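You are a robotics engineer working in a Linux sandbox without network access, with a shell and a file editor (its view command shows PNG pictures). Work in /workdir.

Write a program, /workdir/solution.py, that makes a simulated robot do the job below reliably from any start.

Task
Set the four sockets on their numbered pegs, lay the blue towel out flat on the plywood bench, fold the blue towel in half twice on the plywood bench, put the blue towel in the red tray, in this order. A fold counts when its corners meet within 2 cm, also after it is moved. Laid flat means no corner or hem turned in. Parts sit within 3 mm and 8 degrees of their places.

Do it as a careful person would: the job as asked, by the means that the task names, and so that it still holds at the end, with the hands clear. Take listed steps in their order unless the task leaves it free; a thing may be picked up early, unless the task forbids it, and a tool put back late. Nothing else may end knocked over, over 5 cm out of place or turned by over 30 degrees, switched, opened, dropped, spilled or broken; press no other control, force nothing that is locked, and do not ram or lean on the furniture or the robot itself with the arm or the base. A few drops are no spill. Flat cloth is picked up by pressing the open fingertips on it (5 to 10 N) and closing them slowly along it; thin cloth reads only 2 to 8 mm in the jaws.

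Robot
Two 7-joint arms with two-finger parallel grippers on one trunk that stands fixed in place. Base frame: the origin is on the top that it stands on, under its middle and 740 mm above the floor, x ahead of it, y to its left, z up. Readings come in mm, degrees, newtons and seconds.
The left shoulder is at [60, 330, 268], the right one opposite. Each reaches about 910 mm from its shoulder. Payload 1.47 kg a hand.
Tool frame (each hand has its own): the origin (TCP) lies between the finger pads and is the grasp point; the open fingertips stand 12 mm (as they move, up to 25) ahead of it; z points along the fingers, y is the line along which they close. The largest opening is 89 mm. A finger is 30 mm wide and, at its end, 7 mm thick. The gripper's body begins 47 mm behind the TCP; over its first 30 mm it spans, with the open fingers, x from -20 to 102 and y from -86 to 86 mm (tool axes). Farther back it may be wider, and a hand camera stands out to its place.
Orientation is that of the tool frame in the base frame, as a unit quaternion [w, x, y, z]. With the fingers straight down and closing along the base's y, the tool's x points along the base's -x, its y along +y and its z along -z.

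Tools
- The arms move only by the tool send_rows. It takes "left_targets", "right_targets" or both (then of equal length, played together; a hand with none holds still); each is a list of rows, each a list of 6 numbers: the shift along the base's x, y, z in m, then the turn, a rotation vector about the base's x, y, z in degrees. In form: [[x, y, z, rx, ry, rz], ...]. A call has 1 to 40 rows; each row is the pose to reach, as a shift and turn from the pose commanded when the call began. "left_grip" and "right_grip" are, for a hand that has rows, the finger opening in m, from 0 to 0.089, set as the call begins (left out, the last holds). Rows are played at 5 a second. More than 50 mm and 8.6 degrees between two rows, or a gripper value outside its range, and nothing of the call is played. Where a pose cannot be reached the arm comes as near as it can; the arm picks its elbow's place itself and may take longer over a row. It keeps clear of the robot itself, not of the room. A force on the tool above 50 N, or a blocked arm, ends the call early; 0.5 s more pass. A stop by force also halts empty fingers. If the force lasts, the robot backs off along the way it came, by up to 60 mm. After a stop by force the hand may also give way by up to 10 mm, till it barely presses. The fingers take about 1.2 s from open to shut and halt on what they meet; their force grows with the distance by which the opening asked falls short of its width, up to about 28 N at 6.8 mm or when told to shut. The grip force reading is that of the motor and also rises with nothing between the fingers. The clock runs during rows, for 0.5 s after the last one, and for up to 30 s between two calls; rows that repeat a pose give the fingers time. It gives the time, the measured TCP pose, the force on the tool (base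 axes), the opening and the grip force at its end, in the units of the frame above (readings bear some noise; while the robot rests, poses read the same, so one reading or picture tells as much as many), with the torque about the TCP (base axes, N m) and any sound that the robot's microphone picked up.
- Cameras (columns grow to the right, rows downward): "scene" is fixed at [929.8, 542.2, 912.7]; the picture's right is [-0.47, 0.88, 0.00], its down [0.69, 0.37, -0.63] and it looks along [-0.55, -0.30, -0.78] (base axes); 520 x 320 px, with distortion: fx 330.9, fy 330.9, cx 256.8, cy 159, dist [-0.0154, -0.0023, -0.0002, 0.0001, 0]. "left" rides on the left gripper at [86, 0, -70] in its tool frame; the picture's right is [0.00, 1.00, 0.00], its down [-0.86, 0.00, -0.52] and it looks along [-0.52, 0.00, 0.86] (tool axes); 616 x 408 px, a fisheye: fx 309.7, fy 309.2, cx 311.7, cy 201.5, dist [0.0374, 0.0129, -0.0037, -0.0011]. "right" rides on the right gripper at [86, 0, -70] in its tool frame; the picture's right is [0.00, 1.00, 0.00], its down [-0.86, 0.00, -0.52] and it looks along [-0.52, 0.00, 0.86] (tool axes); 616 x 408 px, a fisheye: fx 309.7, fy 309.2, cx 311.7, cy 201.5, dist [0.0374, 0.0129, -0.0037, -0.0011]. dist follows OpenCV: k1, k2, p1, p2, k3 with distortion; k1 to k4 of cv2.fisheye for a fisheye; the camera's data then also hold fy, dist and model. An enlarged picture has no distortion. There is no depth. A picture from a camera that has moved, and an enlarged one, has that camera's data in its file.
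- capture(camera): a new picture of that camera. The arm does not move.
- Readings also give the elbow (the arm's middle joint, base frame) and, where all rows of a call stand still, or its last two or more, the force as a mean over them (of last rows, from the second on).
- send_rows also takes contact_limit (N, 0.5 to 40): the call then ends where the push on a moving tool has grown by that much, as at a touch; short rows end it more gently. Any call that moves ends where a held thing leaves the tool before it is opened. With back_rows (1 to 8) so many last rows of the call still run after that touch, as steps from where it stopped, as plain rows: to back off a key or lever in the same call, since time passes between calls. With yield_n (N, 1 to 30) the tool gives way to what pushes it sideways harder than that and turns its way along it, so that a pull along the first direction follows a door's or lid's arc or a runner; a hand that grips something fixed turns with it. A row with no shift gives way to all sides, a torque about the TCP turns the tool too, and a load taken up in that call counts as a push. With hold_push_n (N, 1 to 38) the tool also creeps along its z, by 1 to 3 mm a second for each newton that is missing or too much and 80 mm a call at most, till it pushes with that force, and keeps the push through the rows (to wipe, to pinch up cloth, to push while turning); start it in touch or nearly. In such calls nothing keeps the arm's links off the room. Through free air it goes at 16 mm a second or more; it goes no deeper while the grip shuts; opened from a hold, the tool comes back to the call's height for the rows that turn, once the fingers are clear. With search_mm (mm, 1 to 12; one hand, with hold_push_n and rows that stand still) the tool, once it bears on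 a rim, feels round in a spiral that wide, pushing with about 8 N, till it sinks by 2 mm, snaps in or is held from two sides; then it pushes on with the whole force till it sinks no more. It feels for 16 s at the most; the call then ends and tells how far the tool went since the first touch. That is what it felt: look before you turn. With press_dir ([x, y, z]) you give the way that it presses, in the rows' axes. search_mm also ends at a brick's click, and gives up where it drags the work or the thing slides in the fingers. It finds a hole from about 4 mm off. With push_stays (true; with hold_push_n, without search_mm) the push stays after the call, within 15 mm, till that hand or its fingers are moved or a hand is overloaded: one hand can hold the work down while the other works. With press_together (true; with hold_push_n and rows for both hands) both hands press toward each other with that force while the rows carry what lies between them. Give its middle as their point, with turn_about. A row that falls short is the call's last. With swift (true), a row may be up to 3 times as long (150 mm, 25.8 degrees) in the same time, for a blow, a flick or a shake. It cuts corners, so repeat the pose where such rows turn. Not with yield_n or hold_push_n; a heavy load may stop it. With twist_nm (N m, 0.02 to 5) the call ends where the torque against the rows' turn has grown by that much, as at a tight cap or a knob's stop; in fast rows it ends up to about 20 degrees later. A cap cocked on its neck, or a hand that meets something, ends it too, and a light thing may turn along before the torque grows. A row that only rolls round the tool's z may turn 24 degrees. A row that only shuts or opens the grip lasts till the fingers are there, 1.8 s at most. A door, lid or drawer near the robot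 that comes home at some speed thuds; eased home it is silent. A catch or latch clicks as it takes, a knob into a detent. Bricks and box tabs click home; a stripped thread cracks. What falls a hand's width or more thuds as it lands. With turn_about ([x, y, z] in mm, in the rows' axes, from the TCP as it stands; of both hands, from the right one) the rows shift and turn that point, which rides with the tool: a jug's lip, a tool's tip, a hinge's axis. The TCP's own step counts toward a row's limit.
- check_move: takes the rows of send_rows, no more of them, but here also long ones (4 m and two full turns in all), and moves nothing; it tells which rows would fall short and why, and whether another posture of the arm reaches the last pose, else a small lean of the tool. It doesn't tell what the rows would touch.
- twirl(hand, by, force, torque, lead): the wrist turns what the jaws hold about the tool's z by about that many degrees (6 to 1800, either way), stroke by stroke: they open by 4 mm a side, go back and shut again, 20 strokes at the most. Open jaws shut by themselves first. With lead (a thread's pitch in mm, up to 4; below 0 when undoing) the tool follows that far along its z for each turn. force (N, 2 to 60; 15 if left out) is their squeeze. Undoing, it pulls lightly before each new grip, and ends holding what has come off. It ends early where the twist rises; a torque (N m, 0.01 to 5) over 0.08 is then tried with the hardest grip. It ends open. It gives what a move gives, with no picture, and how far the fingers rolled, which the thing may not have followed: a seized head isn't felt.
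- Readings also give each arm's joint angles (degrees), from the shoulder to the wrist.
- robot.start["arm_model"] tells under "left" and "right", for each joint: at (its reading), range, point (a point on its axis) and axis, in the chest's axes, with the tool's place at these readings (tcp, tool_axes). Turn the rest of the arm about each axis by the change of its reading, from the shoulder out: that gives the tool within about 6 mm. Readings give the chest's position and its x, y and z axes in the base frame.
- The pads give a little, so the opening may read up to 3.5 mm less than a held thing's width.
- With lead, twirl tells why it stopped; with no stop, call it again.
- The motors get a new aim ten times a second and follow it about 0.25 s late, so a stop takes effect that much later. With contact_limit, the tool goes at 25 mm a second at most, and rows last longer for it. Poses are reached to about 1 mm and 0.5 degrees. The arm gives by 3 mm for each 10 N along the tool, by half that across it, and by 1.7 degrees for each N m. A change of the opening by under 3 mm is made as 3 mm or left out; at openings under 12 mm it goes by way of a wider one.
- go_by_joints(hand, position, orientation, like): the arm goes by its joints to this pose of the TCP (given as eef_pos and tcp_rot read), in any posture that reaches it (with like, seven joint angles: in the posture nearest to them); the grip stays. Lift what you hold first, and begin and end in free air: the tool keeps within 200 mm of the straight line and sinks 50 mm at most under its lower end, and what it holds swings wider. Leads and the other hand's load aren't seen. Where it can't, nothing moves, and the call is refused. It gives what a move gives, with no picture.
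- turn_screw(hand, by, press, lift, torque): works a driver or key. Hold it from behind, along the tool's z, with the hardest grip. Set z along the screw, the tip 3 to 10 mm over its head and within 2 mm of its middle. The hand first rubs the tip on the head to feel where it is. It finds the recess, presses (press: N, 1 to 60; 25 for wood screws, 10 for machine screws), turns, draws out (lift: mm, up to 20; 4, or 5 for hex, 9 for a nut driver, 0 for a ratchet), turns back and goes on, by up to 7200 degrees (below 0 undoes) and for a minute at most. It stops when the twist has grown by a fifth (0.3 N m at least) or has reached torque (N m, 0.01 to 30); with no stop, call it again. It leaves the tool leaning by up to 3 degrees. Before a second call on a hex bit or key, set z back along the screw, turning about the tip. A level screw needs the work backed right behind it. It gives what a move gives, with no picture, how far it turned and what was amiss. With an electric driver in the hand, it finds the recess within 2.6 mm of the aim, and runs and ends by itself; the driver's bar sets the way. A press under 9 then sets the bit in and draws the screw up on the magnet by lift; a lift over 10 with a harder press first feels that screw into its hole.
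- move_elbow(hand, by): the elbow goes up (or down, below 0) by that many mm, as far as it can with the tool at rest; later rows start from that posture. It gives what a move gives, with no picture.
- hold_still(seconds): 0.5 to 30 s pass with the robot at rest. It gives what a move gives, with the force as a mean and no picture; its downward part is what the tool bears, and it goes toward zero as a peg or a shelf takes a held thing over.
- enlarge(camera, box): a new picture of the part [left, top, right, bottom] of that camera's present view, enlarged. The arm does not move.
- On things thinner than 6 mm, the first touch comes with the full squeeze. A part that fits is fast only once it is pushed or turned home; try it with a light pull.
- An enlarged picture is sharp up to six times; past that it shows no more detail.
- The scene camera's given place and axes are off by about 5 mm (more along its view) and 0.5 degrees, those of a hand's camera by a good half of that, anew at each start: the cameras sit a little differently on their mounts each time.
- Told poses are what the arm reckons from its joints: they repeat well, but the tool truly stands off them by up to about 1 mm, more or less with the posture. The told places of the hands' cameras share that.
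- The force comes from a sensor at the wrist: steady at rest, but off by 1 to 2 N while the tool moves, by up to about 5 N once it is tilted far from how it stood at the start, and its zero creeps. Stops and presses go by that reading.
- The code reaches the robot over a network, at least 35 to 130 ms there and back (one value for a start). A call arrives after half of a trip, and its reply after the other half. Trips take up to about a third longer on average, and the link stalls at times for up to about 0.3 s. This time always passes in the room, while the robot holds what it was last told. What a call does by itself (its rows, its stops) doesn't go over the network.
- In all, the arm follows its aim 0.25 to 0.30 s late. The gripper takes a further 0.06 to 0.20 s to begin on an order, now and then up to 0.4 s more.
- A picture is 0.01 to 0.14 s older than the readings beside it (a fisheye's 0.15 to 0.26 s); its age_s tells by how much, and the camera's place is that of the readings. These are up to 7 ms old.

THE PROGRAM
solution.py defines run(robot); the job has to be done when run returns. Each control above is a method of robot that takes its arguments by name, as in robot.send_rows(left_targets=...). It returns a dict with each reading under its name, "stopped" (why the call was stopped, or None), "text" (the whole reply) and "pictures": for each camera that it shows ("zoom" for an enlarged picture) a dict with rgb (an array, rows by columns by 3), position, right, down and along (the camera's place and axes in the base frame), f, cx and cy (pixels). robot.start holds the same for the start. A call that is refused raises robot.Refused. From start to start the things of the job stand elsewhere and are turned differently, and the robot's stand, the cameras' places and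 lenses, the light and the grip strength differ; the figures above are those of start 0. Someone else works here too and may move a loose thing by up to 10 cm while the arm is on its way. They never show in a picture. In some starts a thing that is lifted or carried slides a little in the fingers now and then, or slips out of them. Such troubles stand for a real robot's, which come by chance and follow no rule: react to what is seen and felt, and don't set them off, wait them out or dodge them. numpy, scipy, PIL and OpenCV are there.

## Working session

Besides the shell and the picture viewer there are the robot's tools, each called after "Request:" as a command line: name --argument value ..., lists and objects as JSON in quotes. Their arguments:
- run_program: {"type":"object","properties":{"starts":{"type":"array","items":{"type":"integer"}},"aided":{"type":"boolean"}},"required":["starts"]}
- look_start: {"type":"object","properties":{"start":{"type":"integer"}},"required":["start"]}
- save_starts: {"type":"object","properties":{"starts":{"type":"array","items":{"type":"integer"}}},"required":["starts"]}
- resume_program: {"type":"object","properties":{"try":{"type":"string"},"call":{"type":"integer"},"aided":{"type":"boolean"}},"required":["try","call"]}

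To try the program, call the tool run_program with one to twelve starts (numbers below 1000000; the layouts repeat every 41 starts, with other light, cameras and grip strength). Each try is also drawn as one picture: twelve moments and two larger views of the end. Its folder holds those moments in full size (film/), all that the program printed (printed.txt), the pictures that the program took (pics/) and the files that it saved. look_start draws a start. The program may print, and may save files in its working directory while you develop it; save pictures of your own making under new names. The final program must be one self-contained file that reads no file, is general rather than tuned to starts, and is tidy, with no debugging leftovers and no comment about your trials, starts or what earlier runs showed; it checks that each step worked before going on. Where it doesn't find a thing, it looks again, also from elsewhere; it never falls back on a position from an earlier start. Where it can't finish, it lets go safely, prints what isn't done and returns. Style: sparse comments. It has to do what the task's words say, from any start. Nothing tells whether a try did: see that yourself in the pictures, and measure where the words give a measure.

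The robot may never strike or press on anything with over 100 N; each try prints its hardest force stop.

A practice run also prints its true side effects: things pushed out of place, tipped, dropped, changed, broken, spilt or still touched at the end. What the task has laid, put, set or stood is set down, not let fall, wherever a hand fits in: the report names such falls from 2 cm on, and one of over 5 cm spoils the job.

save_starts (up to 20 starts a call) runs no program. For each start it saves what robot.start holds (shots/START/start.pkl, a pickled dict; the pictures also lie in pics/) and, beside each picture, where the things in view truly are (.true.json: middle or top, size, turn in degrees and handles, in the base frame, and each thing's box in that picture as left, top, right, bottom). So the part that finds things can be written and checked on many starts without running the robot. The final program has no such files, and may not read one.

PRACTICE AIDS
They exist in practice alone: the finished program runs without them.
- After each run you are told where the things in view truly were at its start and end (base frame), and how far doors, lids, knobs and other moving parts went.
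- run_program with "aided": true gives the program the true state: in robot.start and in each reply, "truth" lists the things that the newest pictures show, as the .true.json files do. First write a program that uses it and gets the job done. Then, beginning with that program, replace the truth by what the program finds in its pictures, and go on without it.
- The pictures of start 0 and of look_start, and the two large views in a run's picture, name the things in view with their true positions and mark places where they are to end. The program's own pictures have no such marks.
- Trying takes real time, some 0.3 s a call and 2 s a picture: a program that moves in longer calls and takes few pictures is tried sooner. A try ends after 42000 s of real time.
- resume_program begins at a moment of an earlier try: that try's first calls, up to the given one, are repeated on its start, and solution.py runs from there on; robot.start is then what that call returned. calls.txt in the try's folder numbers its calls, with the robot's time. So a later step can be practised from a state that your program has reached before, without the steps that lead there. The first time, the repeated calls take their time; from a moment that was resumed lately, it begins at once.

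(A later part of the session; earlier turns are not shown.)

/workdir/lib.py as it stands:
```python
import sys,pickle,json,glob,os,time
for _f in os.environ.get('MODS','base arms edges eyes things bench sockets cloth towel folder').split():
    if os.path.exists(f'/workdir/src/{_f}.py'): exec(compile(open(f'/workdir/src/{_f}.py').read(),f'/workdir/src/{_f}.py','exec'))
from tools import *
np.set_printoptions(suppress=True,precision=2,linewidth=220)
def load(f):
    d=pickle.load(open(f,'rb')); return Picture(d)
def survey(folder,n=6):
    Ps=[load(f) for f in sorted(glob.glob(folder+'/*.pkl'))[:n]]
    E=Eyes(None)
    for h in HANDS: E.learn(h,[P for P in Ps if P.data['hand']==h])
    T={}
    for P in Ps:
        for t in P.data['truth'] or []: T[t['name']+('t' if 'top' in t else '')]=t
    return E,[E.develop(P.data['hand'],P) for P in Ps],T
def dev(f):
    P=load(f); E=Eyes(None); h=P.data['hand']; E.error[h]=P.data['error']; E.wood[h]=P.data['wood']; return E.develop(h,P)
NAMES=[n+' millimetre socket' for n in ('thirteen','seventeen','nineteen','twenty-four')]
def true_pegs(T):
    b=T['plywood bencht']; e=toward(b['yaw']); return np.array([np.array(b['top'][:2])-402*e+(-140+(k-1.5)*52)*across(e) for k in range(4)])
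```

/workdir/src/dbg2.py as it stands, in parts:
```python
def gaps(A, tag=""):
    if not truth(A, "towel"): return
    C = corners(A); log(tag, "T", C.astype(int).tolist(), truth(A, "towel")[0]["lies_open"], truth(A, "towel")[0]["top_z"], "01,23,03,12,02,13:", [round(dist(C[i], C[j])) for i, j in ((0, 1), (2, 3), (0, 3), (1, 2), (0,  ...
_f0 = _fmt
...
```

Request:
run_program --starts '[3,7,21,0,1,13,6,12,17,26,20,9]' --aided true

```text
start 3: the program ran to its end; ended at 735 s after 451 calls; force stops 0; side effects: none; picture: runs/119_start3/film.png
truly, at the start (base frame, mm): thirteen millimetre socket middle [334.0, -87.0, 19.0], turned -30.0 degrees; seventeen millimetre socket middle [231.0, 64.0, 19.0], turned 93.0 degrees; nineteen millimetre socket middle [351.0, 40.0, 19.0], turned 35.0 degrees; twenty-four millimetre socket middle [140.0, -26.0, 19.0], turned 165.0 degrees; blue towel middle [390.0, 137.0, 18.0], its own corners [[348.0, 77.0, 3.0], [497.0, 156.0, 1.0], [451.0, 201.0, 21.0], [238.0, 85.0, 1.0]], 24% lying open; plywood bench top [318.0, 247.0, 0.0], turned 45.0 degrees; red tray top [616.0, 393.0, 4.0], turned 26.0 degrees; red tray middle [616.0, 393.0, 15.0], turned 26.0 degrees
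truly, at the end (base frame, mm): thirteen millimetre socket middle [188.0, -191.0, 31.0], turned -45.0 degrees; seventeen millimetre socket middle [151.0, -154.0, 31.0], turned 135.0 degrees; nineteen millimetre socket middle [115.0, -117.0, 31.0], turned 45.0 degrees; twenty-four millimetre socket middle [78.0, -80.0, 31.0], turned 135.0 degrees; blue towel middle [615.0, 375.0, 8.0], its own corners [[725.0, 325.0, 14.0], [724.0, 320.0, 14.0], [731.0, 333.0, 6.0], [731.0, 318.0, 5.0]], 26% lying open; plywood bench top [318.0, 247.0, 0.0], turned 45.0 degrees; red tray top [616.0, 393.0, 4.0], turned 26.0 degrees; red tray middle [616.0, 393.0, 15.0], turned 26.0 degrees

start 7: the program ran to its end; ended at 819 s after 512 calls; force stops 0; side effects: none; picture: runs/119_start7/film.png
truly, at the start (base frame, mm): thirteen millimetre socket middle [75.0, 16.0, 19.0], turned 43.0 degrees; seventeen millimetre socket middle [285.0, -185.0, 19.0], turned -86.0 degrees; nineteen millimetre socket middle [129.0, 147.0, 19.0], turned 145.0 degrees; twenty-four millimetre socket middle [236.0, -88.0, 19.0], turned -150.0 degrees; blue towel middle [381.0, 144.0, 16.0], its own corners [[342.0, 88.0, 1.0], [489.0, 168.0, 1.0], [450.0, 202.0, 24.0], [233.0, 94.0, 1.0]], 26% lying open; plywood bench top [318.0, 247.0, 0.0], turned 45.0 degrees; red tray top [602.0, 400.0, 4.0], turned 60.0 degrees; red tray middle [602.0, 400.0, 15.0], turned 60.0 degrees
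truly, at the end (base frame, mm): thirteen millimetre socket middle [188.0, -190.0, 31.0], turned 46.0 degrees; seventeen millimetre socket middle [151.0, -154.0, 31.0], turned -45.0 degrees; nineteen millimetre socket middle [115.0, -117.0, 31.0], turned -131.0 degrees; twenty-four millimetre socket middle [78.0, -80.0, 31.0], turned -132.0 degrees; blue towel middle [377.0, 44.0, 3.0], its own corners [[154.0, -69.0, 1.0], [418.0, 261.0, 17.0], [620.0, 149.0, 1.0], [357.0, -209.0, 1.0]], 87% lying open; plywood bench top [318.0, 247.0, 0.0], turned 45.0 degrees; red tray top [602.0, 400.0, 4.0], turned 60.0 degrees; red tray middle [602.0, 400.0, 15.0], turned 60.0 degrees
TROUBLE late

start 21: the program ran to its end; ended at 742 s after 470 calls; force stops 0; side effects: none; picture: runs/119_start21/film.png
truly, at the start (base frame, mm): thirteen millimetre socket middle [201.0, -143.0, 19.0], turned -180.0 degrees; seventeen millimetre socket middle [111.0, -35.0, 19.0], turned -163.0 degrees; nineteen millimetre socket middle [179.0, -80.0, 19.0], turned 21.0 degrees; twenty-four millimetre socket middle [3.0, -168.0, 19.0], turned 146.0 degrees; blue towel middle [233.0, 107.0, 15.0], its own corners [[260.0, 45.0, 1.0], [274.0, 206.0, 1.0], [219.0, 193.0, 26.0], [201.0, -44.0, 1.0]], 26% lying open; plywood bench top [150.0, 100.0, 0.0], turned 90.0 degrees; red tray top [193.0, 534.0, 4.0], turned 83.0 degrees
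truly, at the end (base frame, mm): thirteen millimetre socket middle [368.0, -302.0, 31.0], turned 178.0 degrees; seventeen millimetre socket middle [316.0, -302.0, 31.0], turned 179.0 degrees; nineteen millimetre socket middle [265.0, -302.0, 31.0], turned -1.0 degrees; twenty-four millimetre socket middle [212.0, -302.0, 31.0], turned 88.0 degrees; blue towel middle [183.0, 531.0, 8.0], its own corners [[73.0, 459.0, 5.0], [81.0, 458.0, 13.0], [84.0, 457.0, 13.0], [88.0, 476.0, 12.0]], 26% lying open; plywood bench top [150.0, 100.0, 0.0], turned 90.0 degrees; red tray top [193.0, 534.0, 4.0], turned 83.0 degrees; red tray middle [193.0, 534.0, 15.0], turned 83.0 degrees

start 0: the program ran to its end; ended at 828 s after 543 calls; force stops 0; side effects: none; picture: runs/119_start0/film.png
truly, at the start (base frame, mm): thirteen millimetre socket middle [221.0, 5.0, 19.0], turned 171.0 degrees; seventeen millimetre socket middle [188.0, -43.0, 19.0], turned -121.0 degrees; nineteen millimetre socket middle [294.0, -32.0, 19.0], turned 137.0 degrees; twenty-four millimetre socket middle [128.0, 136.0, 19.0], turned -59.0 degrees; blue towel middle [443.0, 139.0, 16.0], its own corners [[408.0, 83.0, 1.0], [549.0, 162.0, 1.0], [514.0, 208.0, 23.0], [303.0, 75.0, 1.0]], 28% lying open; plywood bench top [318.0, 247.0, 0.0], turned 45.0 degrees; red tray top [542.0, 450.0, 4.0], turned 56.0 degrees; red tray middle [542.0, 450.0, 15.0], turned 56.0 degrees
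truly, at the end (base frame, mm): thirteen millimetre socket middle [189.0, -191.0, 31.0], turned 135.0 degrees; seventeen millimetre socket middle [152.0, -154.0, 31.0], turned -135.0 degrees; nineteen millimetre socket middle [114.0, -117.0, 31.0], turned 135.0 degrees; twenty-four millimetre socket middle [78.0, -81.0, 31.0], turned 46.0 degrees; blue towel middle [419.0, 152.0, 23.0], its own corners [[410.0, 126.0, 4.0], [411.0, 87.0, 1.0], [411.0, 79.0, 1.0], [416.0, 76.0, 18.0]], 11% lying open; plywood bench top [318.0, 247.0, 0.0], turned 45.0 degrees; red tray top [542.0, 450.0, 4.0], turned 56.0 degrees; red tray middle [542.0, 450.0, 15.0], turned 56.0 degrees
TROUBLE late

start 1: the program ran to its end; ended at 845 s after 584 calls; force stops 0; side effects: none; picture: runs/119_start1/film.png
truly, at the start (base frame, mm): thirteen millimetre socket middle [214.0, 53.0, 19.0], turned 105.0 degrees; seventeen millimetre socket middle [307.0, 3.0, 19.0], turned -24.0 degrees; nineteen millimetre socket middle [269.0, -128.0, 19.0], turned 45.0 degrees; twenty-four millimetre socket middle [165.0, 97.0, 19.0], turned -89.0 degrees; blue towel middle [378.0, 228.0, 15.0], its own corners [[322.0, 214.0, 1.0], [474.0, 193.0, 1.0], [456.0, 256.0, 13.0], [237.0, 257.0, 1.0]], 25% lying open; plywood bench top [318.0, 247.0, 0.0], turned 45.0 degrees; red tray top [630.0, 457.0, 4.0], turned 27.0 degrees; red tray middle [630.0, 457.0, 15.0], turned 27.0 degrees
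truly, at the end (base frame, mm): thirteen millimetre socket middle [188.0, -191.0, 31.0], turned 134.0 degrees; seventeen millimetre socket middle [151.0, -154.0, 31.0], turned -45.0 degrees; nineteen millimetre socket middle [115.0, -117.0, 31.0], turned 46.0 degrees; twenty-four millimetre socket middle [78.0, -80.0, 31.0], turned -45.0 degrees; blue towel middle [350.0, 50.0, 3.0], its own corners [[334.0, -215.0, 1.0], [583.0, 159.0, 1.0], [353.0, 305.0, 1.0], [198.0, -7.0, 1.0]], 88% lying open; plywood bench top [318.0, 247.0, 0.0], turned 45.0 degrees; red tray top [630.0, 457.0, 4.0], turned 27.0 degrees; red tray middle [630.0, 457.0, 15.0], turned 27.0 degrees
TROUBLE late

start 13: the program ran to its end; ended at 750 s after 444 calls; force stops 0; side effects: none; picture: runs/119_start13/film.png
truly, at the start (base frame, mm): thirteen millimetre socket middle [444.0, -233.0, 19.0], turned 101.0 degrees; seventeen millimetre socket middle [431.0, -165.0, 19.0], turned -53.0 degrees; nineteen millimetre socket middle [367.0, -175.0, 19.0], turned -102.0 degrees; twenty-four millimetre socket middle [262.0, -132.0, 19.0], turned -151.0 degrees; blue towel middle [294.0, 134.0, 15.0], its own corners [[261.0, 77.0, 2.0], [385.0, 172.0, 1.0], [333.0, 204.0, 15.0], [176.0, 36.0, 1.0]], 25% lying open; plywood bench top [150.0, 100.0, 0.0], turned 90.0 degrees; red tray top [254.0, 539.0, 4.0], turned 78.0 degrees; red tray middle [254.0, 539.0, 15.0], turned 78.0 degrees
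truly, at the end (base frame, mm): thirteen millimetre socket middle [369.0, -302.0, 31.0], turned 90.0 degrees; seventeen millimetre socket middle [316.0, -302.0, 31.0], turned 90.0 degrees; nineteen millimetre socket middle [264.0, -302.0, 31.0], turned 0.0 degrees; twenty-four millimetre socket middle [213.0, -302.0, 31.0], turned -180.0 degrees; blue towel middle [257.0, 547.0, 10.0], its own corners [[135.0, 510.0, 14.0], [143.0, 526.0, 20.0], [132.0, 517.0, 14.0], [136.0, 531.0, 16.0]], 25% lying open; plywood bench top [150.0, 100.0, 0.0], turned 90.0 degrees; red tray top [254.0, 539.0, 4.0], turned 78.0 degrees; red tray middle [254.0, 539.0, 15.0], turned 78.0 degrees

start 6: the program ran to its end; ended at 584 s after 371 calls; force stops 0; side effects: none; picture: runs/119_start6/film.png
truly, at the start (base frame, mm): thirteen millimetre socket middle [365.0, -336.0, 19.0], turned 96.0 degrees; seventeen millimetre socket middle [238.0, -214.0, 19.0], turned -151.0 degrees; nineteen millimetre socket middle [218.0, -300.0, 19.0], turned 18.0 degrees; twenty-four millimetre socket middle [442.0, -166.0, 19.0], turned -63.0 degrees; blue towel middle [300.0, 21.0, 16.0], its own corners [[304.0, -41.0, 1.0], [362.0, 112.0, 1.0], [295.0, 125.0, 24.0], [248.0, -133.0, 1.0]], 25% lying open; plywood bench top [150.0, 0.0, 0.0], turned 90.0 degrees; red tray top [308.0, 428.0, 4.0], turned 98.0 degrees
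truly, at the end (base frame, mm): thirteen millimetre socket middle [369.0, -402.0, 31.0], turned 89.0 degrees; seventeen millimetre socket middle [316.0, -402.0, 31.0], turned 179.0 degrees; nineteen millimetre socket middle [265.0, -402.0, 31.0], turned -1.0 degrees; twenty-four millimetre socket middle [213.0, -402.0, 31.0], turned -90.0 degrees; blue towel middle [306.0, 412.0, 8.0], its own corners [[193.0, 478.0, 8.0], [194.0, 466.0, 11.0], [190.0, 477.0, 5.0], [191.0, 471.0, 7.0]], 26% lying open; plywood bench top [150.0, 0.0, 0.0], turned 90.0 degrees; red tray top [308.0, 428.0, 4.0], turned 98.0 degrees; red tray middle [308.0, 428.0, 15.0], turned 98.0 degrees

start 12: the program ran to its end; ended at 850 s after 556 calls; force stops 0; side effects: none; picture: runs/119_start12/film.png
truly, at the start (base frame, mm): thirteen millimetre socket middle [83.0, 152.0, 19.0], turned -66.0 degrees; seventeen millimetre socket middle [284.0, 19.0, 19.0], turned 42.0 degrees; nineteen millimetre socket middle [172.0, -24.0, 19.0], turned 4.0 degrees; twenty-four millimetre socket middle [104.0, -234.0, 19.0], turned -85.0 degrees; blue towel middle [453.0, 164.0, 20.0], its own corners [[422.0, 130.0, 1.0], [567.0, 170.0, 1.0], [521.0, 231.0, 13.0], [301.0, 167.0, 1.0]], 26% lying open; plywood bench top [318.0, 247.0, 0.0], turned 45.0 degrees; red tray top [655.0, 463.0, 4.0], turned 50.0 degrees; red tray middle [655.0, 463.0, 15.0], turned 50.0 degrees
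truly, at the end (base frame, mm): thirteen millimetre socket middle [188.0, -191.0, 31.0], turned -46.0 degrees; seventeen millimetre socket middle [151.0, -155.0, 31.0], turned 46.0 degrees; nineteen millimetre socket middle [114.0, -117.0, 31.0], turned 45.0 degrees; twenty-four millimetre socket middle [78.0, -81.0, 31.0], turned -134.0 degrees; blue towel middle [299.0, -57.0, 5.0], its own corners [[296.0, -192.0, 4.0], [321.0, -176.0, 3.0], [245.0, -174.0, 1.0], [290.0, -192.0, 1.0]], 29% lying open; plywood bench top [318.0, 247.0, 0.0], turned 45.0 degrees; red tray top [655.0, 463.0, 4.0], turned 50.0 degrees
TROUBLE late

start 17: the program ran to its end; ended at 603 s after 375 calls; force stops 0; side effects: none; picture: runs/119_start17/film.png
truly, at the start (base frame, mm): thirteen millimetre socket middle [343.0, -196.0, 19.0], turned -128.0 degrees; seventeen millimetre socket middle [368.0, -134.0, 19.0], turned 174.0 degrees; nineteen millimetre socket middle [84.0, -220.0, 19.0], turned 65.0 degrees; twenty-four millimetre socket middle [267.0, -134.0, 19.0], turned -107.0 degrees; blue towel middle [312.0, 106.0, 16.0], its own corners [[297.0, 49.0, 1.0], [398.0, 173.0, 1.0], [345.0, 195.0, 23.0], [218.0, 18.0, 1.0]], 24% lying open; plywood bench top [150.0, 100.0, 0.0], turned 90.0 degrees; red tray top [301.0, 484.0, 4.0], turned 102.0 degrees
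truly, at the end (base frame, mm): thirteen millimetre socket middle [368.0, -302.0, 31.0], turned 179.0 degrees; seventeen millimetre socket middle [317.0, -302.0, 31.0], turned 180.0 degrees; nineteen millimetre socket middle [265.0, -302.0, 31.0], turned 0.0 degrees; twenty-four millimetre socket middle [212.0, -302.0, 31.0], turned -91.0 degrees; blue towel middle [286.0, 488.0, 8.0], its own corners [[215.0, 380.0, 7.0], [217.0, 393.0, 10.0], [208.0, 384.0, 5.0], [211.0, 389.0, 7.0]], 26% lying open; plywood bench top [150.0, 100.0, 0.0], turned 90.0 degrees; red tray top [301.0, 484.0, 4.0], turned 102.0 degrees; red tray middle [301.0, 484.0, 15.0], turned 102.0 degrees

start 26: the program ran to its end; ended at 533 s after 358 calls; force stops 0; side effects: none; picture: runs/119_start26/film.png
truly, at the start (base frame, mm): thirteen millimetre socket middle [246.0, -100.0, 19.0], turned -169.0 degrees; seventeen millimetre socket middle [337.0, -109.0, 19.0], turned 137.0 degrees; nineteen millimetre socket middle [386.0, -59.0, 19.0], turned -32.0 degrees; twenty-four millimetre socket middle [237.0, -263.0, 19.0], turned -83.0 degrees; blue towel middle [383.0, 191.0, 23.0], its own corners [[370.0, 143.0, 1.0], [486.0, 238.0, 1.0], [435.0, 260.0, 23.0], [237.0, 141.0, 1.0]], 25% lying open; plywood bench top [318.0, 247.0, 0.0], turned 45.0 degrees; red tray top [639.0, 459.0, 4.0], turned 40.0 degrees; red tray middle [639.0, 459.0, 15.0], turned 40.0 degrees
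truly, at the end (base frame, mm): thirteen millimetre socket middle [189.0, -191.0, 31.0], turned -135.0 degrees; seventeen millimetre socket middle [152.0, -154.0, 31.0], turned 135.0 degrees; nineteen millimetre socket middle [115.0, -117.0, 31.0], turned -45.0 degrees; twenty-four millimetre socket middle [78.0, -81.0, 31.0], turned -134.0 degrees; blue towel middle [641.0, 436.0, 8.0], its own corners [[777.0, 414.0, 5.0], [760.0, 408.0, 9.0], [762.0, 418.0, 13.0], [740.0, 406.0, 16.0]], 27% lying open; plywood bench top [318.0, 247.0, 0.0], turned 45.0 degrees; red tray top [639.0, 459.0, 4.0], turned 40.0 degrees; red tray middle [639.0, 459.0, 15.0], turned 40.0 degrees

start 20: the program ran to its end; ended at 488 s after 297 calls; force stops 0; side effects: none; picture: runs/119_start20/film.png
truly, at the start (base frame, mm): thirteen millimetre socket middle [322.0, -184.0, 19.0], turned -16.0 degrees; seventeen millimetre socket middle [144.0, 4.0, 19.0], turned -141.0 degrees; nineteen millimetre socket middle [280.0, -61.0, 19.0], turned -169.0 degrees; twenty-four millimetre socket middle [153.0, 123.0, 19.0], turned 68.0 degrees; blue towel middle [359.0, 200.0, 16.0], its own corners [[314.0, 148.0, 1.0], [469.0, 200.0, 1.0], [438.0, 251.0, 29.0], [197.0, 129.0, 2.0]], 27% lying open; plywood bench top [318.0, 247.0, 0.0], turned 45.0 degrees; red tray top [650.0, 521.0, 4.0], turned 73.0 degrees
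truly, at the end (base frame, mm): thirteen millimetre socket middle [188.0, -190.0, 31.0], turned -46.0 degrees; seventeen millimetre socket middle [151.0, -155.0, 31.0], turned -135.0 degrees; nineteen millimetre socket middle [114.0, -117.0, 31.0], turned -134.0 degrees; twenty-four millimetre socket middle [78.0, -80.0, 31.0], turned 135.0 degrees; blue towel middle [656.0, 508.0, 7.0], its own corners [[775.0, 530.0, 12.0], [779.0, 530.0, 8.0], [776.0, 541.0, 7.0], [782.0, 532.0, 5.0]], 26% lying open; plywood bench top [318.0, 247.0, 0.0], turned 45.0 degrees; red tray top [650.0, 521.0, 4.0], turned 73.0 degrees; red tray middle [650.0, 521.0, 15.0], turned 73.0 degrees

start 9: the program ran to its end; ended at 1328 s after 879 calls; force stops 0; side effects: none; picture: runs/119_start9/film.png
truly, at the start (base frame, mm): thirteen millimetre socket middle [237.0, -56.0, 19.0], turned 88.0 degrees; seventeen millimetre socket middle [283.0, -187.0, 19.0], turned -114.0 degrees; nineteen millimetre socket middle [133.0, 98.0, 19.0], turned -15.0 degrees; twenty-four millimetre socket middle [13.0, 152.0, 19.0], turned -4.0 degrees; blue towel middle [344.0, 145.0, 18.0], its own corners [[311.0, 124.0, 1.0], [454.0, 149.0, 1.0], [416.0, 209.0, 19.0], [205.0, 139.0, 1.0]], 24% lying open; plywood bench top [318.0, 247.0, 0.0], turned 45.0 degrees; red tray top [648.0, 537.0, 4.0], turned 30.0 degrees; red tray middle [648.0, 537.0, 15.0], turned 30.0 degrees
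truly, at the end (base frame, mm): thirteen millimetre socket middle [188.0, -191.0, 31.0], turned 44.0 degrees; seventeen millimetre socket middle [151.0, -154.0, 31.0], turned -46.0 degrees; nineteen millimetre socket middle [115.0, -117.0, 31.0], turned 135.0 degrees; twenty-four millimetre socket middle [78.0, -81.0, 31.0], turned 49.0 degrees; blue towel middle [351.0, 208.0, 26.0], its own corners [[332.0, 117.0, 3.0], [343.0, 123.0, 1.0], [432.0, 218.0, 33.0], [424.0, 209.0, 37.0]], 15% lying open; plywood bench top [318.0, 247.0, 0.0], turned 45.0 degrees; red tray top [648.0, 537.0, 4.0], turned 30.0 degrees; red tray middle [648.0, 537.0, 15.0], turned 30.0 degrees
TROUBLE late
```

```bash
cd /workdir; python3 sum.py 119
```

```text
119_start0 S@129 #27:28% GM unpinch #37:80% spread unpinch #40:98%/f0.4 fold #44:26%/m5/g[14,12,12,16,6,6] stow #48:23% Gcatch !no corner was caught! Gcatch !no corner was caught! Gcatch !no corner was caught! !end late! END 827.7
119_start1 S@138 #30:25% GM unpinch #43:97%/f0.5 fold !the corners are out of reach! #47:50% GM unpinch #65:81% spread #68:91%/f6.4 spread unpinch #71:98%/f2.1 flatten #73:98%/f1.6 flatten #75:98%/f1.6 flatten #77:98%/f1.6 spread !end late! END 844.9
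119_start12 S@179 #34:26% GM M unpinch #51:97%/f0.7 fold !the first fold does not lie true! #55:49% GM !T slipped! GM unpinch #82:98%/f0.6 fold !end late! END 850.4
119_start13 S@301 #36:25% GM M unpinch #50:96%/f1.0 flatten #52:98%/f0.6 fold #56:26%/m5/g[8,14,19,7,9,12] stow #60:24%/m18/g[19,15,21,15,8,9] DONE END 750.0
119_start17 S@157 #34:24% GM M unpinch #48:96%/f1.5 flatten #50:99%/f0.7 fold #54:25%/m4/g[10,9,15,9,12,8] stow #58:26%/m9/g[13,6,10,14,8,8] DONE END 602.7
119_start20 S@133 #27:27% GM unpinch #37:99%/f0.7 fold #41:25%/m3/g[5,11,15,11,10,12] stow #45:25%/m7/g[6,11,10,11,12,5] DONE END 487.4
119_start21 S@167 #34:25% GM M M unpinch #63:81% spread unpinch #66:98%/f0.9 fold #70:25%/m5/g[5,7,9,4,6,5] stow #74:25%/m8/g[11,19,24,3,14,19] DONE END 741.7
119_start26 S@112 #27:24% GM unpinch #40:91%/f4.0 spread unpinch #43:96%/f1.5 flatten #45:97%/f0.9 fold #49:25%/m6/g[12,18,12,18,7,7] stow #53:26%/m7/g[18,25,39,11,17,21] DONE END 533.3
119_start3 S@132 #29:25% GM unpinch #42:53% GM unpinch #52:98%/f1.3 flatten #54:98%/f1.3 flatten #56:98%/f1.2 fold #60:25%/m6/g[18,15,18,13,12,13] stow #64:25%/m7/g[5,15,13,17,13,12] DONE END 734.5
119_start6 S@120 #27:24% GM M unpinch #47:97%/f1.0 flatten #49:97%/f0.6 fold #53:25%/m5/g[5,8,15,9,10,10] stow #57:25%/m5/g[12,6,7,13,4,7] DONE END 583.4
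119_start7 S@164 #28:26% GM M M unpinch #49:91%/f3.4 spread #52:80% spread #55:87%/f5.9 spread #58:81% spread #61:85% GM unpinch !end late! END 818.8
119_start9 S@138 #27:24% GM M !T slipped! GM !T slipped! GM unpinch #58:94%/f2.0 flatten !T is out of reach! #59:94%/f2.0 flatten !T is out of reach! #60:94%/f1.9 flatten #62:96%/f1.1 fold #66:26%/m11/g[21,14,38,6,25,20] stow !a move was cut short: left hand out of reach, ap! Gcatch !no two corners were found! Gcatch !no corner was caught! !end late! END 1327.7
```

```bash
cd /workdir && for s in 0 26 21 13 3 6 17 20 9; do echo "== $s"; awk '/STEP fold/{f=1} f' runs/119_start$s/log.txt | grep -E "REL|  bite T|int64\(0\)|TROUBLE in stow|HALT (left|right)|left the tool" | sed -E 's/\(out,n\) nearUp nearLow farLow farUp//; s/ q \[.*//; s/01,23,03,12,02,13://; s/ +/ /g; s/np.int64//' | uniq | head -11 | cut -c1-150; done
```

```text
== 0
 REL once near [[-17.0, 12.0], [-3.0, 18.0]] far [[11.0, -3.0], [-1.0, -1.0]]
 {'right': (0)} r t 436.9 [544.1 -80.4 18.4] [-145. -25. 53.] F [-0.8 0.7 -0.5] w 2.4 28.5
 bite T [[557, -72, 20], [545, -80, 20], [285, -203, 3], [297, -199, 1]] 0.51 22.0 [14, 13, 290, 288, 302, 276]
 REL [[8, -1], [-5, 0], [4, -1], [-8, 1]] MAX 16
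 {'left': (0)} l t 515.0 [599.6 -4.2 21.6] [-25. 21. 45.] F [ 2.2 -1.2 1.1] w 4.1 28.3
 bite T [[594, -7, 27], [602, 0, 18], [592, -7, 25], [602, 0, 15]] 0.25 29.0 [14, 16, 16, 14, 3, 3]
 REL [[6, -1], [-5, 0], [6, -1], [-6, 2]] MAX 16
 REL [[-3, 4], [-1, -10], [-3, 11], [6, -5]] MAX 21
== 26
 REL once near [[-17.0, 7.0], [-3.0, 13.0]] far [[24.0, 9.0], [2.0, 1.0]]
 {'right': (0)} r t 440.6 [546.6 -81.6 19.2] [-145. -25. 53.] F [-0.7 0.6 0.5] w 2.4 28.0
 bite T [[556, -71, 19], [546, -81, 20], [281, -206, 10], [298, -189, 8]] 0.51 20.0 [14, 24, 284, 293, 306, 271]
 REL [[7, -3], [-4, 0], [7, 4], [-10, 0]] MAX 18
 {'left': (0)} l t 504.4 [621.9 13.4 21.4] [-25. 21. 45.] F [-1.6 0.4 4.9] w 4.3 28.1
 bite T [[612, 12, 27], [623, 17, 19], [610, 12, 27], [618, 22, 14]] 0.25 27.0 [14, 18, 17, 16, 2, 9]
 REL [[6, -5], [-5, 0], [6, 2], [-7, 2]] MAX 18
 REL [[-3, 1], [-4, -17], [2, 20], [5, -4]] MAX 39
== 21
 REL once near [[-4.0, 6.0], [1.0, 16.0]] far [[5.0, -1.0], [-2.0, 1.0]]
 {'right': (0)} r t 634.5 [538.8 18.1 22.9] [-105. -41. 19.] F [-0.6 -1. -0.6] w 2.9 24.2
 bite T [[537, 41, 16], [539, 37, 20], [421, -230, 2], [425, -225, 1]] 0.5 21.0 [6, 6, 289, 292, 295, 286]
 REL [[0, 0], [-2, 2], [4, -1], [-3, 0]] MAX 9
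 {'left': (0)} l t 713.0 [531.3 15.9 16.1] [-35. -36. -51.] F [-0.6 -0.8 2.4] w 4.4 24.5
 bite T [[529, 20, 18], [530, 18, 17], [532, 17, 16], [526, 18, 13]] 0.24 18.0 [2, 7, 6, 2, 5, 6]
 REL [[-1, 0], [0, -2], [3, 0], [-3, 1]] MAX 7
 REL [[1, -4], [-6, -7], [1, 15], [4, -4]] MAX 24
== 13
 REL once near [[-17.0, 5.0], [-3.0, 14.0]] far [[7.0, -2.0], [-2.0, -2.0]]
 {'right': (0)} r t 643.9 [538.8 28.3 22. ] [-105. -41. 19.] F [-1.2 0. 0.4] w 2.3 26.4
 bite T [[420, -234, 2], [424, -226, 1], [537, 44, 18], [536, 27, 21]] 0.5 21.0 [9, 17, 286, 293, 302, 277]
 REL [[10, -3], [-2, 5], [0, -1], [-8, 0]] MAX 19
 {'left': (0)} l t 720.3 [530.9 12.6 16.9] [-35. -36. -51.] F [-1.9 -0.2 4.5] w 4.3 26.1
 bite T [[530, 16, 19], [522, 18, 15], [523, 16, 17], [514, 22, 16]] 0.24 23.0 [9, 11, 17, 3, 7, 9]
 REL [[8, -4], [-1, 2], [0, 0], [-8, 2]] MAX 17
 REL [[-7, 7], [0, -6], [1, 8], [7, -9]] MAX 21
== 3
 REL once near [[-4.0, 16.0], [-13.0, 21.0]] far [[-1.0, 0.0], [16.0, 5.0]]
 {'right': (0)} r t 629.8 [544.7 -83.3 18.5] [-145. -25. 53.] F [-0.1 -0.5 0.2] w 3.0 28.0
 bite T [[288, -200, 1], [302, -188, 3], [558, -71, 19], [548, -74, 14]] 0.5 20.0 [19, 12, 289, 282, 300, 271]
 REL [[-5, 4], [6, -4], [-8, -5], [7, 5]] MAX 18
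 {'left': (0)} l t 708.9 [568.5 -37.7 20.9] [-25. 21. 45.] F [ 0.1 -1.9 1.1] w 4.4 28.0
 bite T [[559, -39, 24], [562, -39, 24], [554, -33, 24], [569, -34, 20]] 0.25 24.0 [3, 16, 12, 10, 8, 9]
 REL [[-2, 7], [7, -4], [-3, 0], [-1, -3]] MAX 16
 REL [[8, -5], [-6, -2], [1, 3], [-3, 4]] MAX 17
== 6
 REL once near [[-15.0, 9.0], [-7.0, 12.0]] far [[5.0, -0.0], [-0.0, 1.0]]
 {'left': (0)} l t 493.0 [538.2 -29.8 22.8] [105. -41. -19.] F [-0.6 -0.4 -1. ] w 2.7 27.7
 bite T [[421, 231, 3], [424, 227, 1], [539, -41, 22], [539, -33, 25]] 0.5 25.0 [5, 9, 290, 292, 297, 285]
 REL [[7, -2], [2, 1], [-2, 0], [-7, 1]] MAX 15
 {'left': (0)} l t 561.3 [531.3 161.7 22. ] [160. -17. -47.] F [ 0.6 -1.1 1.2] w 4.1 27.5
 bite T [[521, 173, 28], [522, 168, 23], [522, 167, 26], [525, 162, 22]] 0.26 28.0 [7, 7, 13, 3, 6, 7]
 REL [[5, -3], [1, 0], [0, 1], [-5, 2]] MAX 13
 REL [[-2, 1], [0, -4], [-2, 7], [3, -4]] MAX 13
== 17
 REL once near [[-11.0, 15.0], [-3.0, 22.0]] far [[6.0, 3.0], [-4.0, 2.0]]
 {'right': (0)} r t 494.0 [539.4 18.5 22.6] [-105. -41. 19.] F [-0.6 0.1 0.1] w 2.5 26.8
 bite T [[424, -236, 3], [427, -227, 1], [532, 41, 10], [536, 31, 17]] 0.5 21.0 [10, 13, 290, 288, 297, 281]
 REL [[7, 0], [0, 5], [1, -2], [-8, -4]] MAX 15
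 {'left': (0)} l t 575.1 [532.2 13.2 15.7] [-35. -36. -51.] F [-0.5 -0.1 3. ] w 4.5 27.1
 bite T [[532, 16, 17], [524, 14, 13], [524, 15, 16], [520, 16, 14]] 0.25 22.0 [9, 5, 12, 3, 8, 5]
 REL [[5, -1], [1, 0], [1, 1], [-7, -1]] MAX 12
 REL [[-2, 2], [-5, -3], [4, 7], [3, -6]] MAX 14
== 20
 REL once near [[-2.0, 14.0], [-13.0, 23.0]] far [[-2.0, -2.0], [4.0, -4.0]]
 {'right': (0)} r t 392.8 [541.3 -82.8 17.9] [-145. -25. 53.] F [-0.4 -0.2 0.3] w 2.4 28.0
 bite T [[286, -202, 1], [292, -201, 3], [553, -75, 20], [543, -72, 14]] 0.5 22.0 [6, 12, 288, 290, 296, 282]
 REL [[-3, 6], [6, 3], [-3, -4], [1, -5]] MAX 15
 {'left': (0)} l t 460.1 [617.8 12.1 20.1] [-25. 21. 45.] F [0.8 0.2 1.7] w 4.5 28.1
 bite T [[611, 10, 22], [613, 10, 23], [602, 13, 25], [612, 15, 22]] 0.25 25.0 [2, 11, 5, 12, 10, 5]
 REL [[-4, 6], [4, 0], [0, -2], [1, -4]] MAX 12
 REL [[7, -4], [-4, -2], [0, 4], [-3, 2]] MAX 12
== 9
 REL once near [[-4.0, 13.0], [-15.0, 6.0]] far [[-17.0, 16.0], [-4.0, 1.0]]
 {'right': (0)} r t 707.8 [544.9 -81.1 17.9] [-145. -25. 53.] F [-2.1 3.1 -1.1] w 2.9 24.3
 bite T [[274, -188, 1], [292, -196, 6], [554, -71, 16], [544, -82, 19]] 0.51 20.0 [20, 15, 291, 290, 304, 277]
 REL [[3, -3], [17, -7], [-16, 13], [-3, -3]] MAX 38
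 {'left': (0)} l t 778.1 [620.6 16.3 18.7] [-205. 21. 45.] F [-1.5 1.7 2.2] w 4.3 23.0
 bite T [[599, 16, 27], [618, 15, 19], [622, 16, 20], [631, 21, 11]] 0.26 27.0 [21, 14, 36, 4, 24, 16]
 REL [[2, -4], [12, -7], [-14, 13], [-1, -2]] MAX 36
 HALT left hand out of reach, approached as far as the arm can l t 788.2 [462.1 561. 319.6] [ 26. -33. -15.] F [-0.3 0. -1.2] w 4.1 24.2
 REL [[1, 0], [12, 12], [-18, -13], [4, 2]] MAX 39
[788.2 #69] TROUBLE in stow: a move was cut short: left hand out of reach, approached as far as the arm can
```

```bash
cd /workdir && cat looks.py; H=300 python3 looks.py 6 119_0:44,48 119_26:49,53 119_21:70,74 119_13:56,60 119_3:60,64 119_6:53,57 119_17:54,58 119_20:41,45 119_9:62,66
```

```text
import sys,re,os
from lib import *
# looks.py run... : top-down rectified views at every LOOK
ims=[];lab=[]
for d in sys.argv[2:]:
    d,_,sel=d.partition(':'); d=d if d.startswith('runs') else 'runs/'+d.replace('_','_start')
    for n in (sel.split(',') if sel else re.findall(r'#(\d+)\] LOOK',open(d+'/log.txt').read())):
        P=dev(glob.glob(f'{d}/{int(n):03d}_*.pkl')[0]); t=[t for t in P.data['truth'] or [] if 'towel' in t['name']]
        m=np.argwhere(clothy(P)[:240]&(P.light[:240,:,2]>70))[:,::-1]
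        c=np.mean(t[0]['own_corners'],0)[:2] if t else P.on_plane(np.median(m,0),0)[:2]
        H=float(os.environ.get('H',310)); G=Grid(c,H,H/248); im=bgr(P.sample(G.points(2),P.rgb))
        if os.environ.get('K'):
            m=P.sample(G.points(2),clothy(P).astype(np.uint8))>0; g=im.astype(np.float32).sum(2); g/=np.median(g[m]); im//=2; im[m]=np.clip((g[m]-0.7)/0.5*255,0,255)[:,None]
        for k,q in enumerate(t[0]['own_corners'] if t else []):
            u=G.cells(q).round().astype(int); cv2.circle(im,tuple(u.tolist()),3,(0,255,255),1)
        im=np.ascontiguousarray(im[::-1])
        for k,q in enumerate(t[0]['own_corners'] if t else []):
            u=G.cells(q).round().astype(int); cv2.putText(im,str(k),(int(u[0])+6,int(im.shape[0]-u[1])),0,0.6,(0,255,255),1)
        ims.append(im); lab.append(d.split('_start')[1]+' #'+n)
cols=int(sys.argv[1]); mont(ims,'tmp/m.png',cols,min(400,1600//cols),lab)
```

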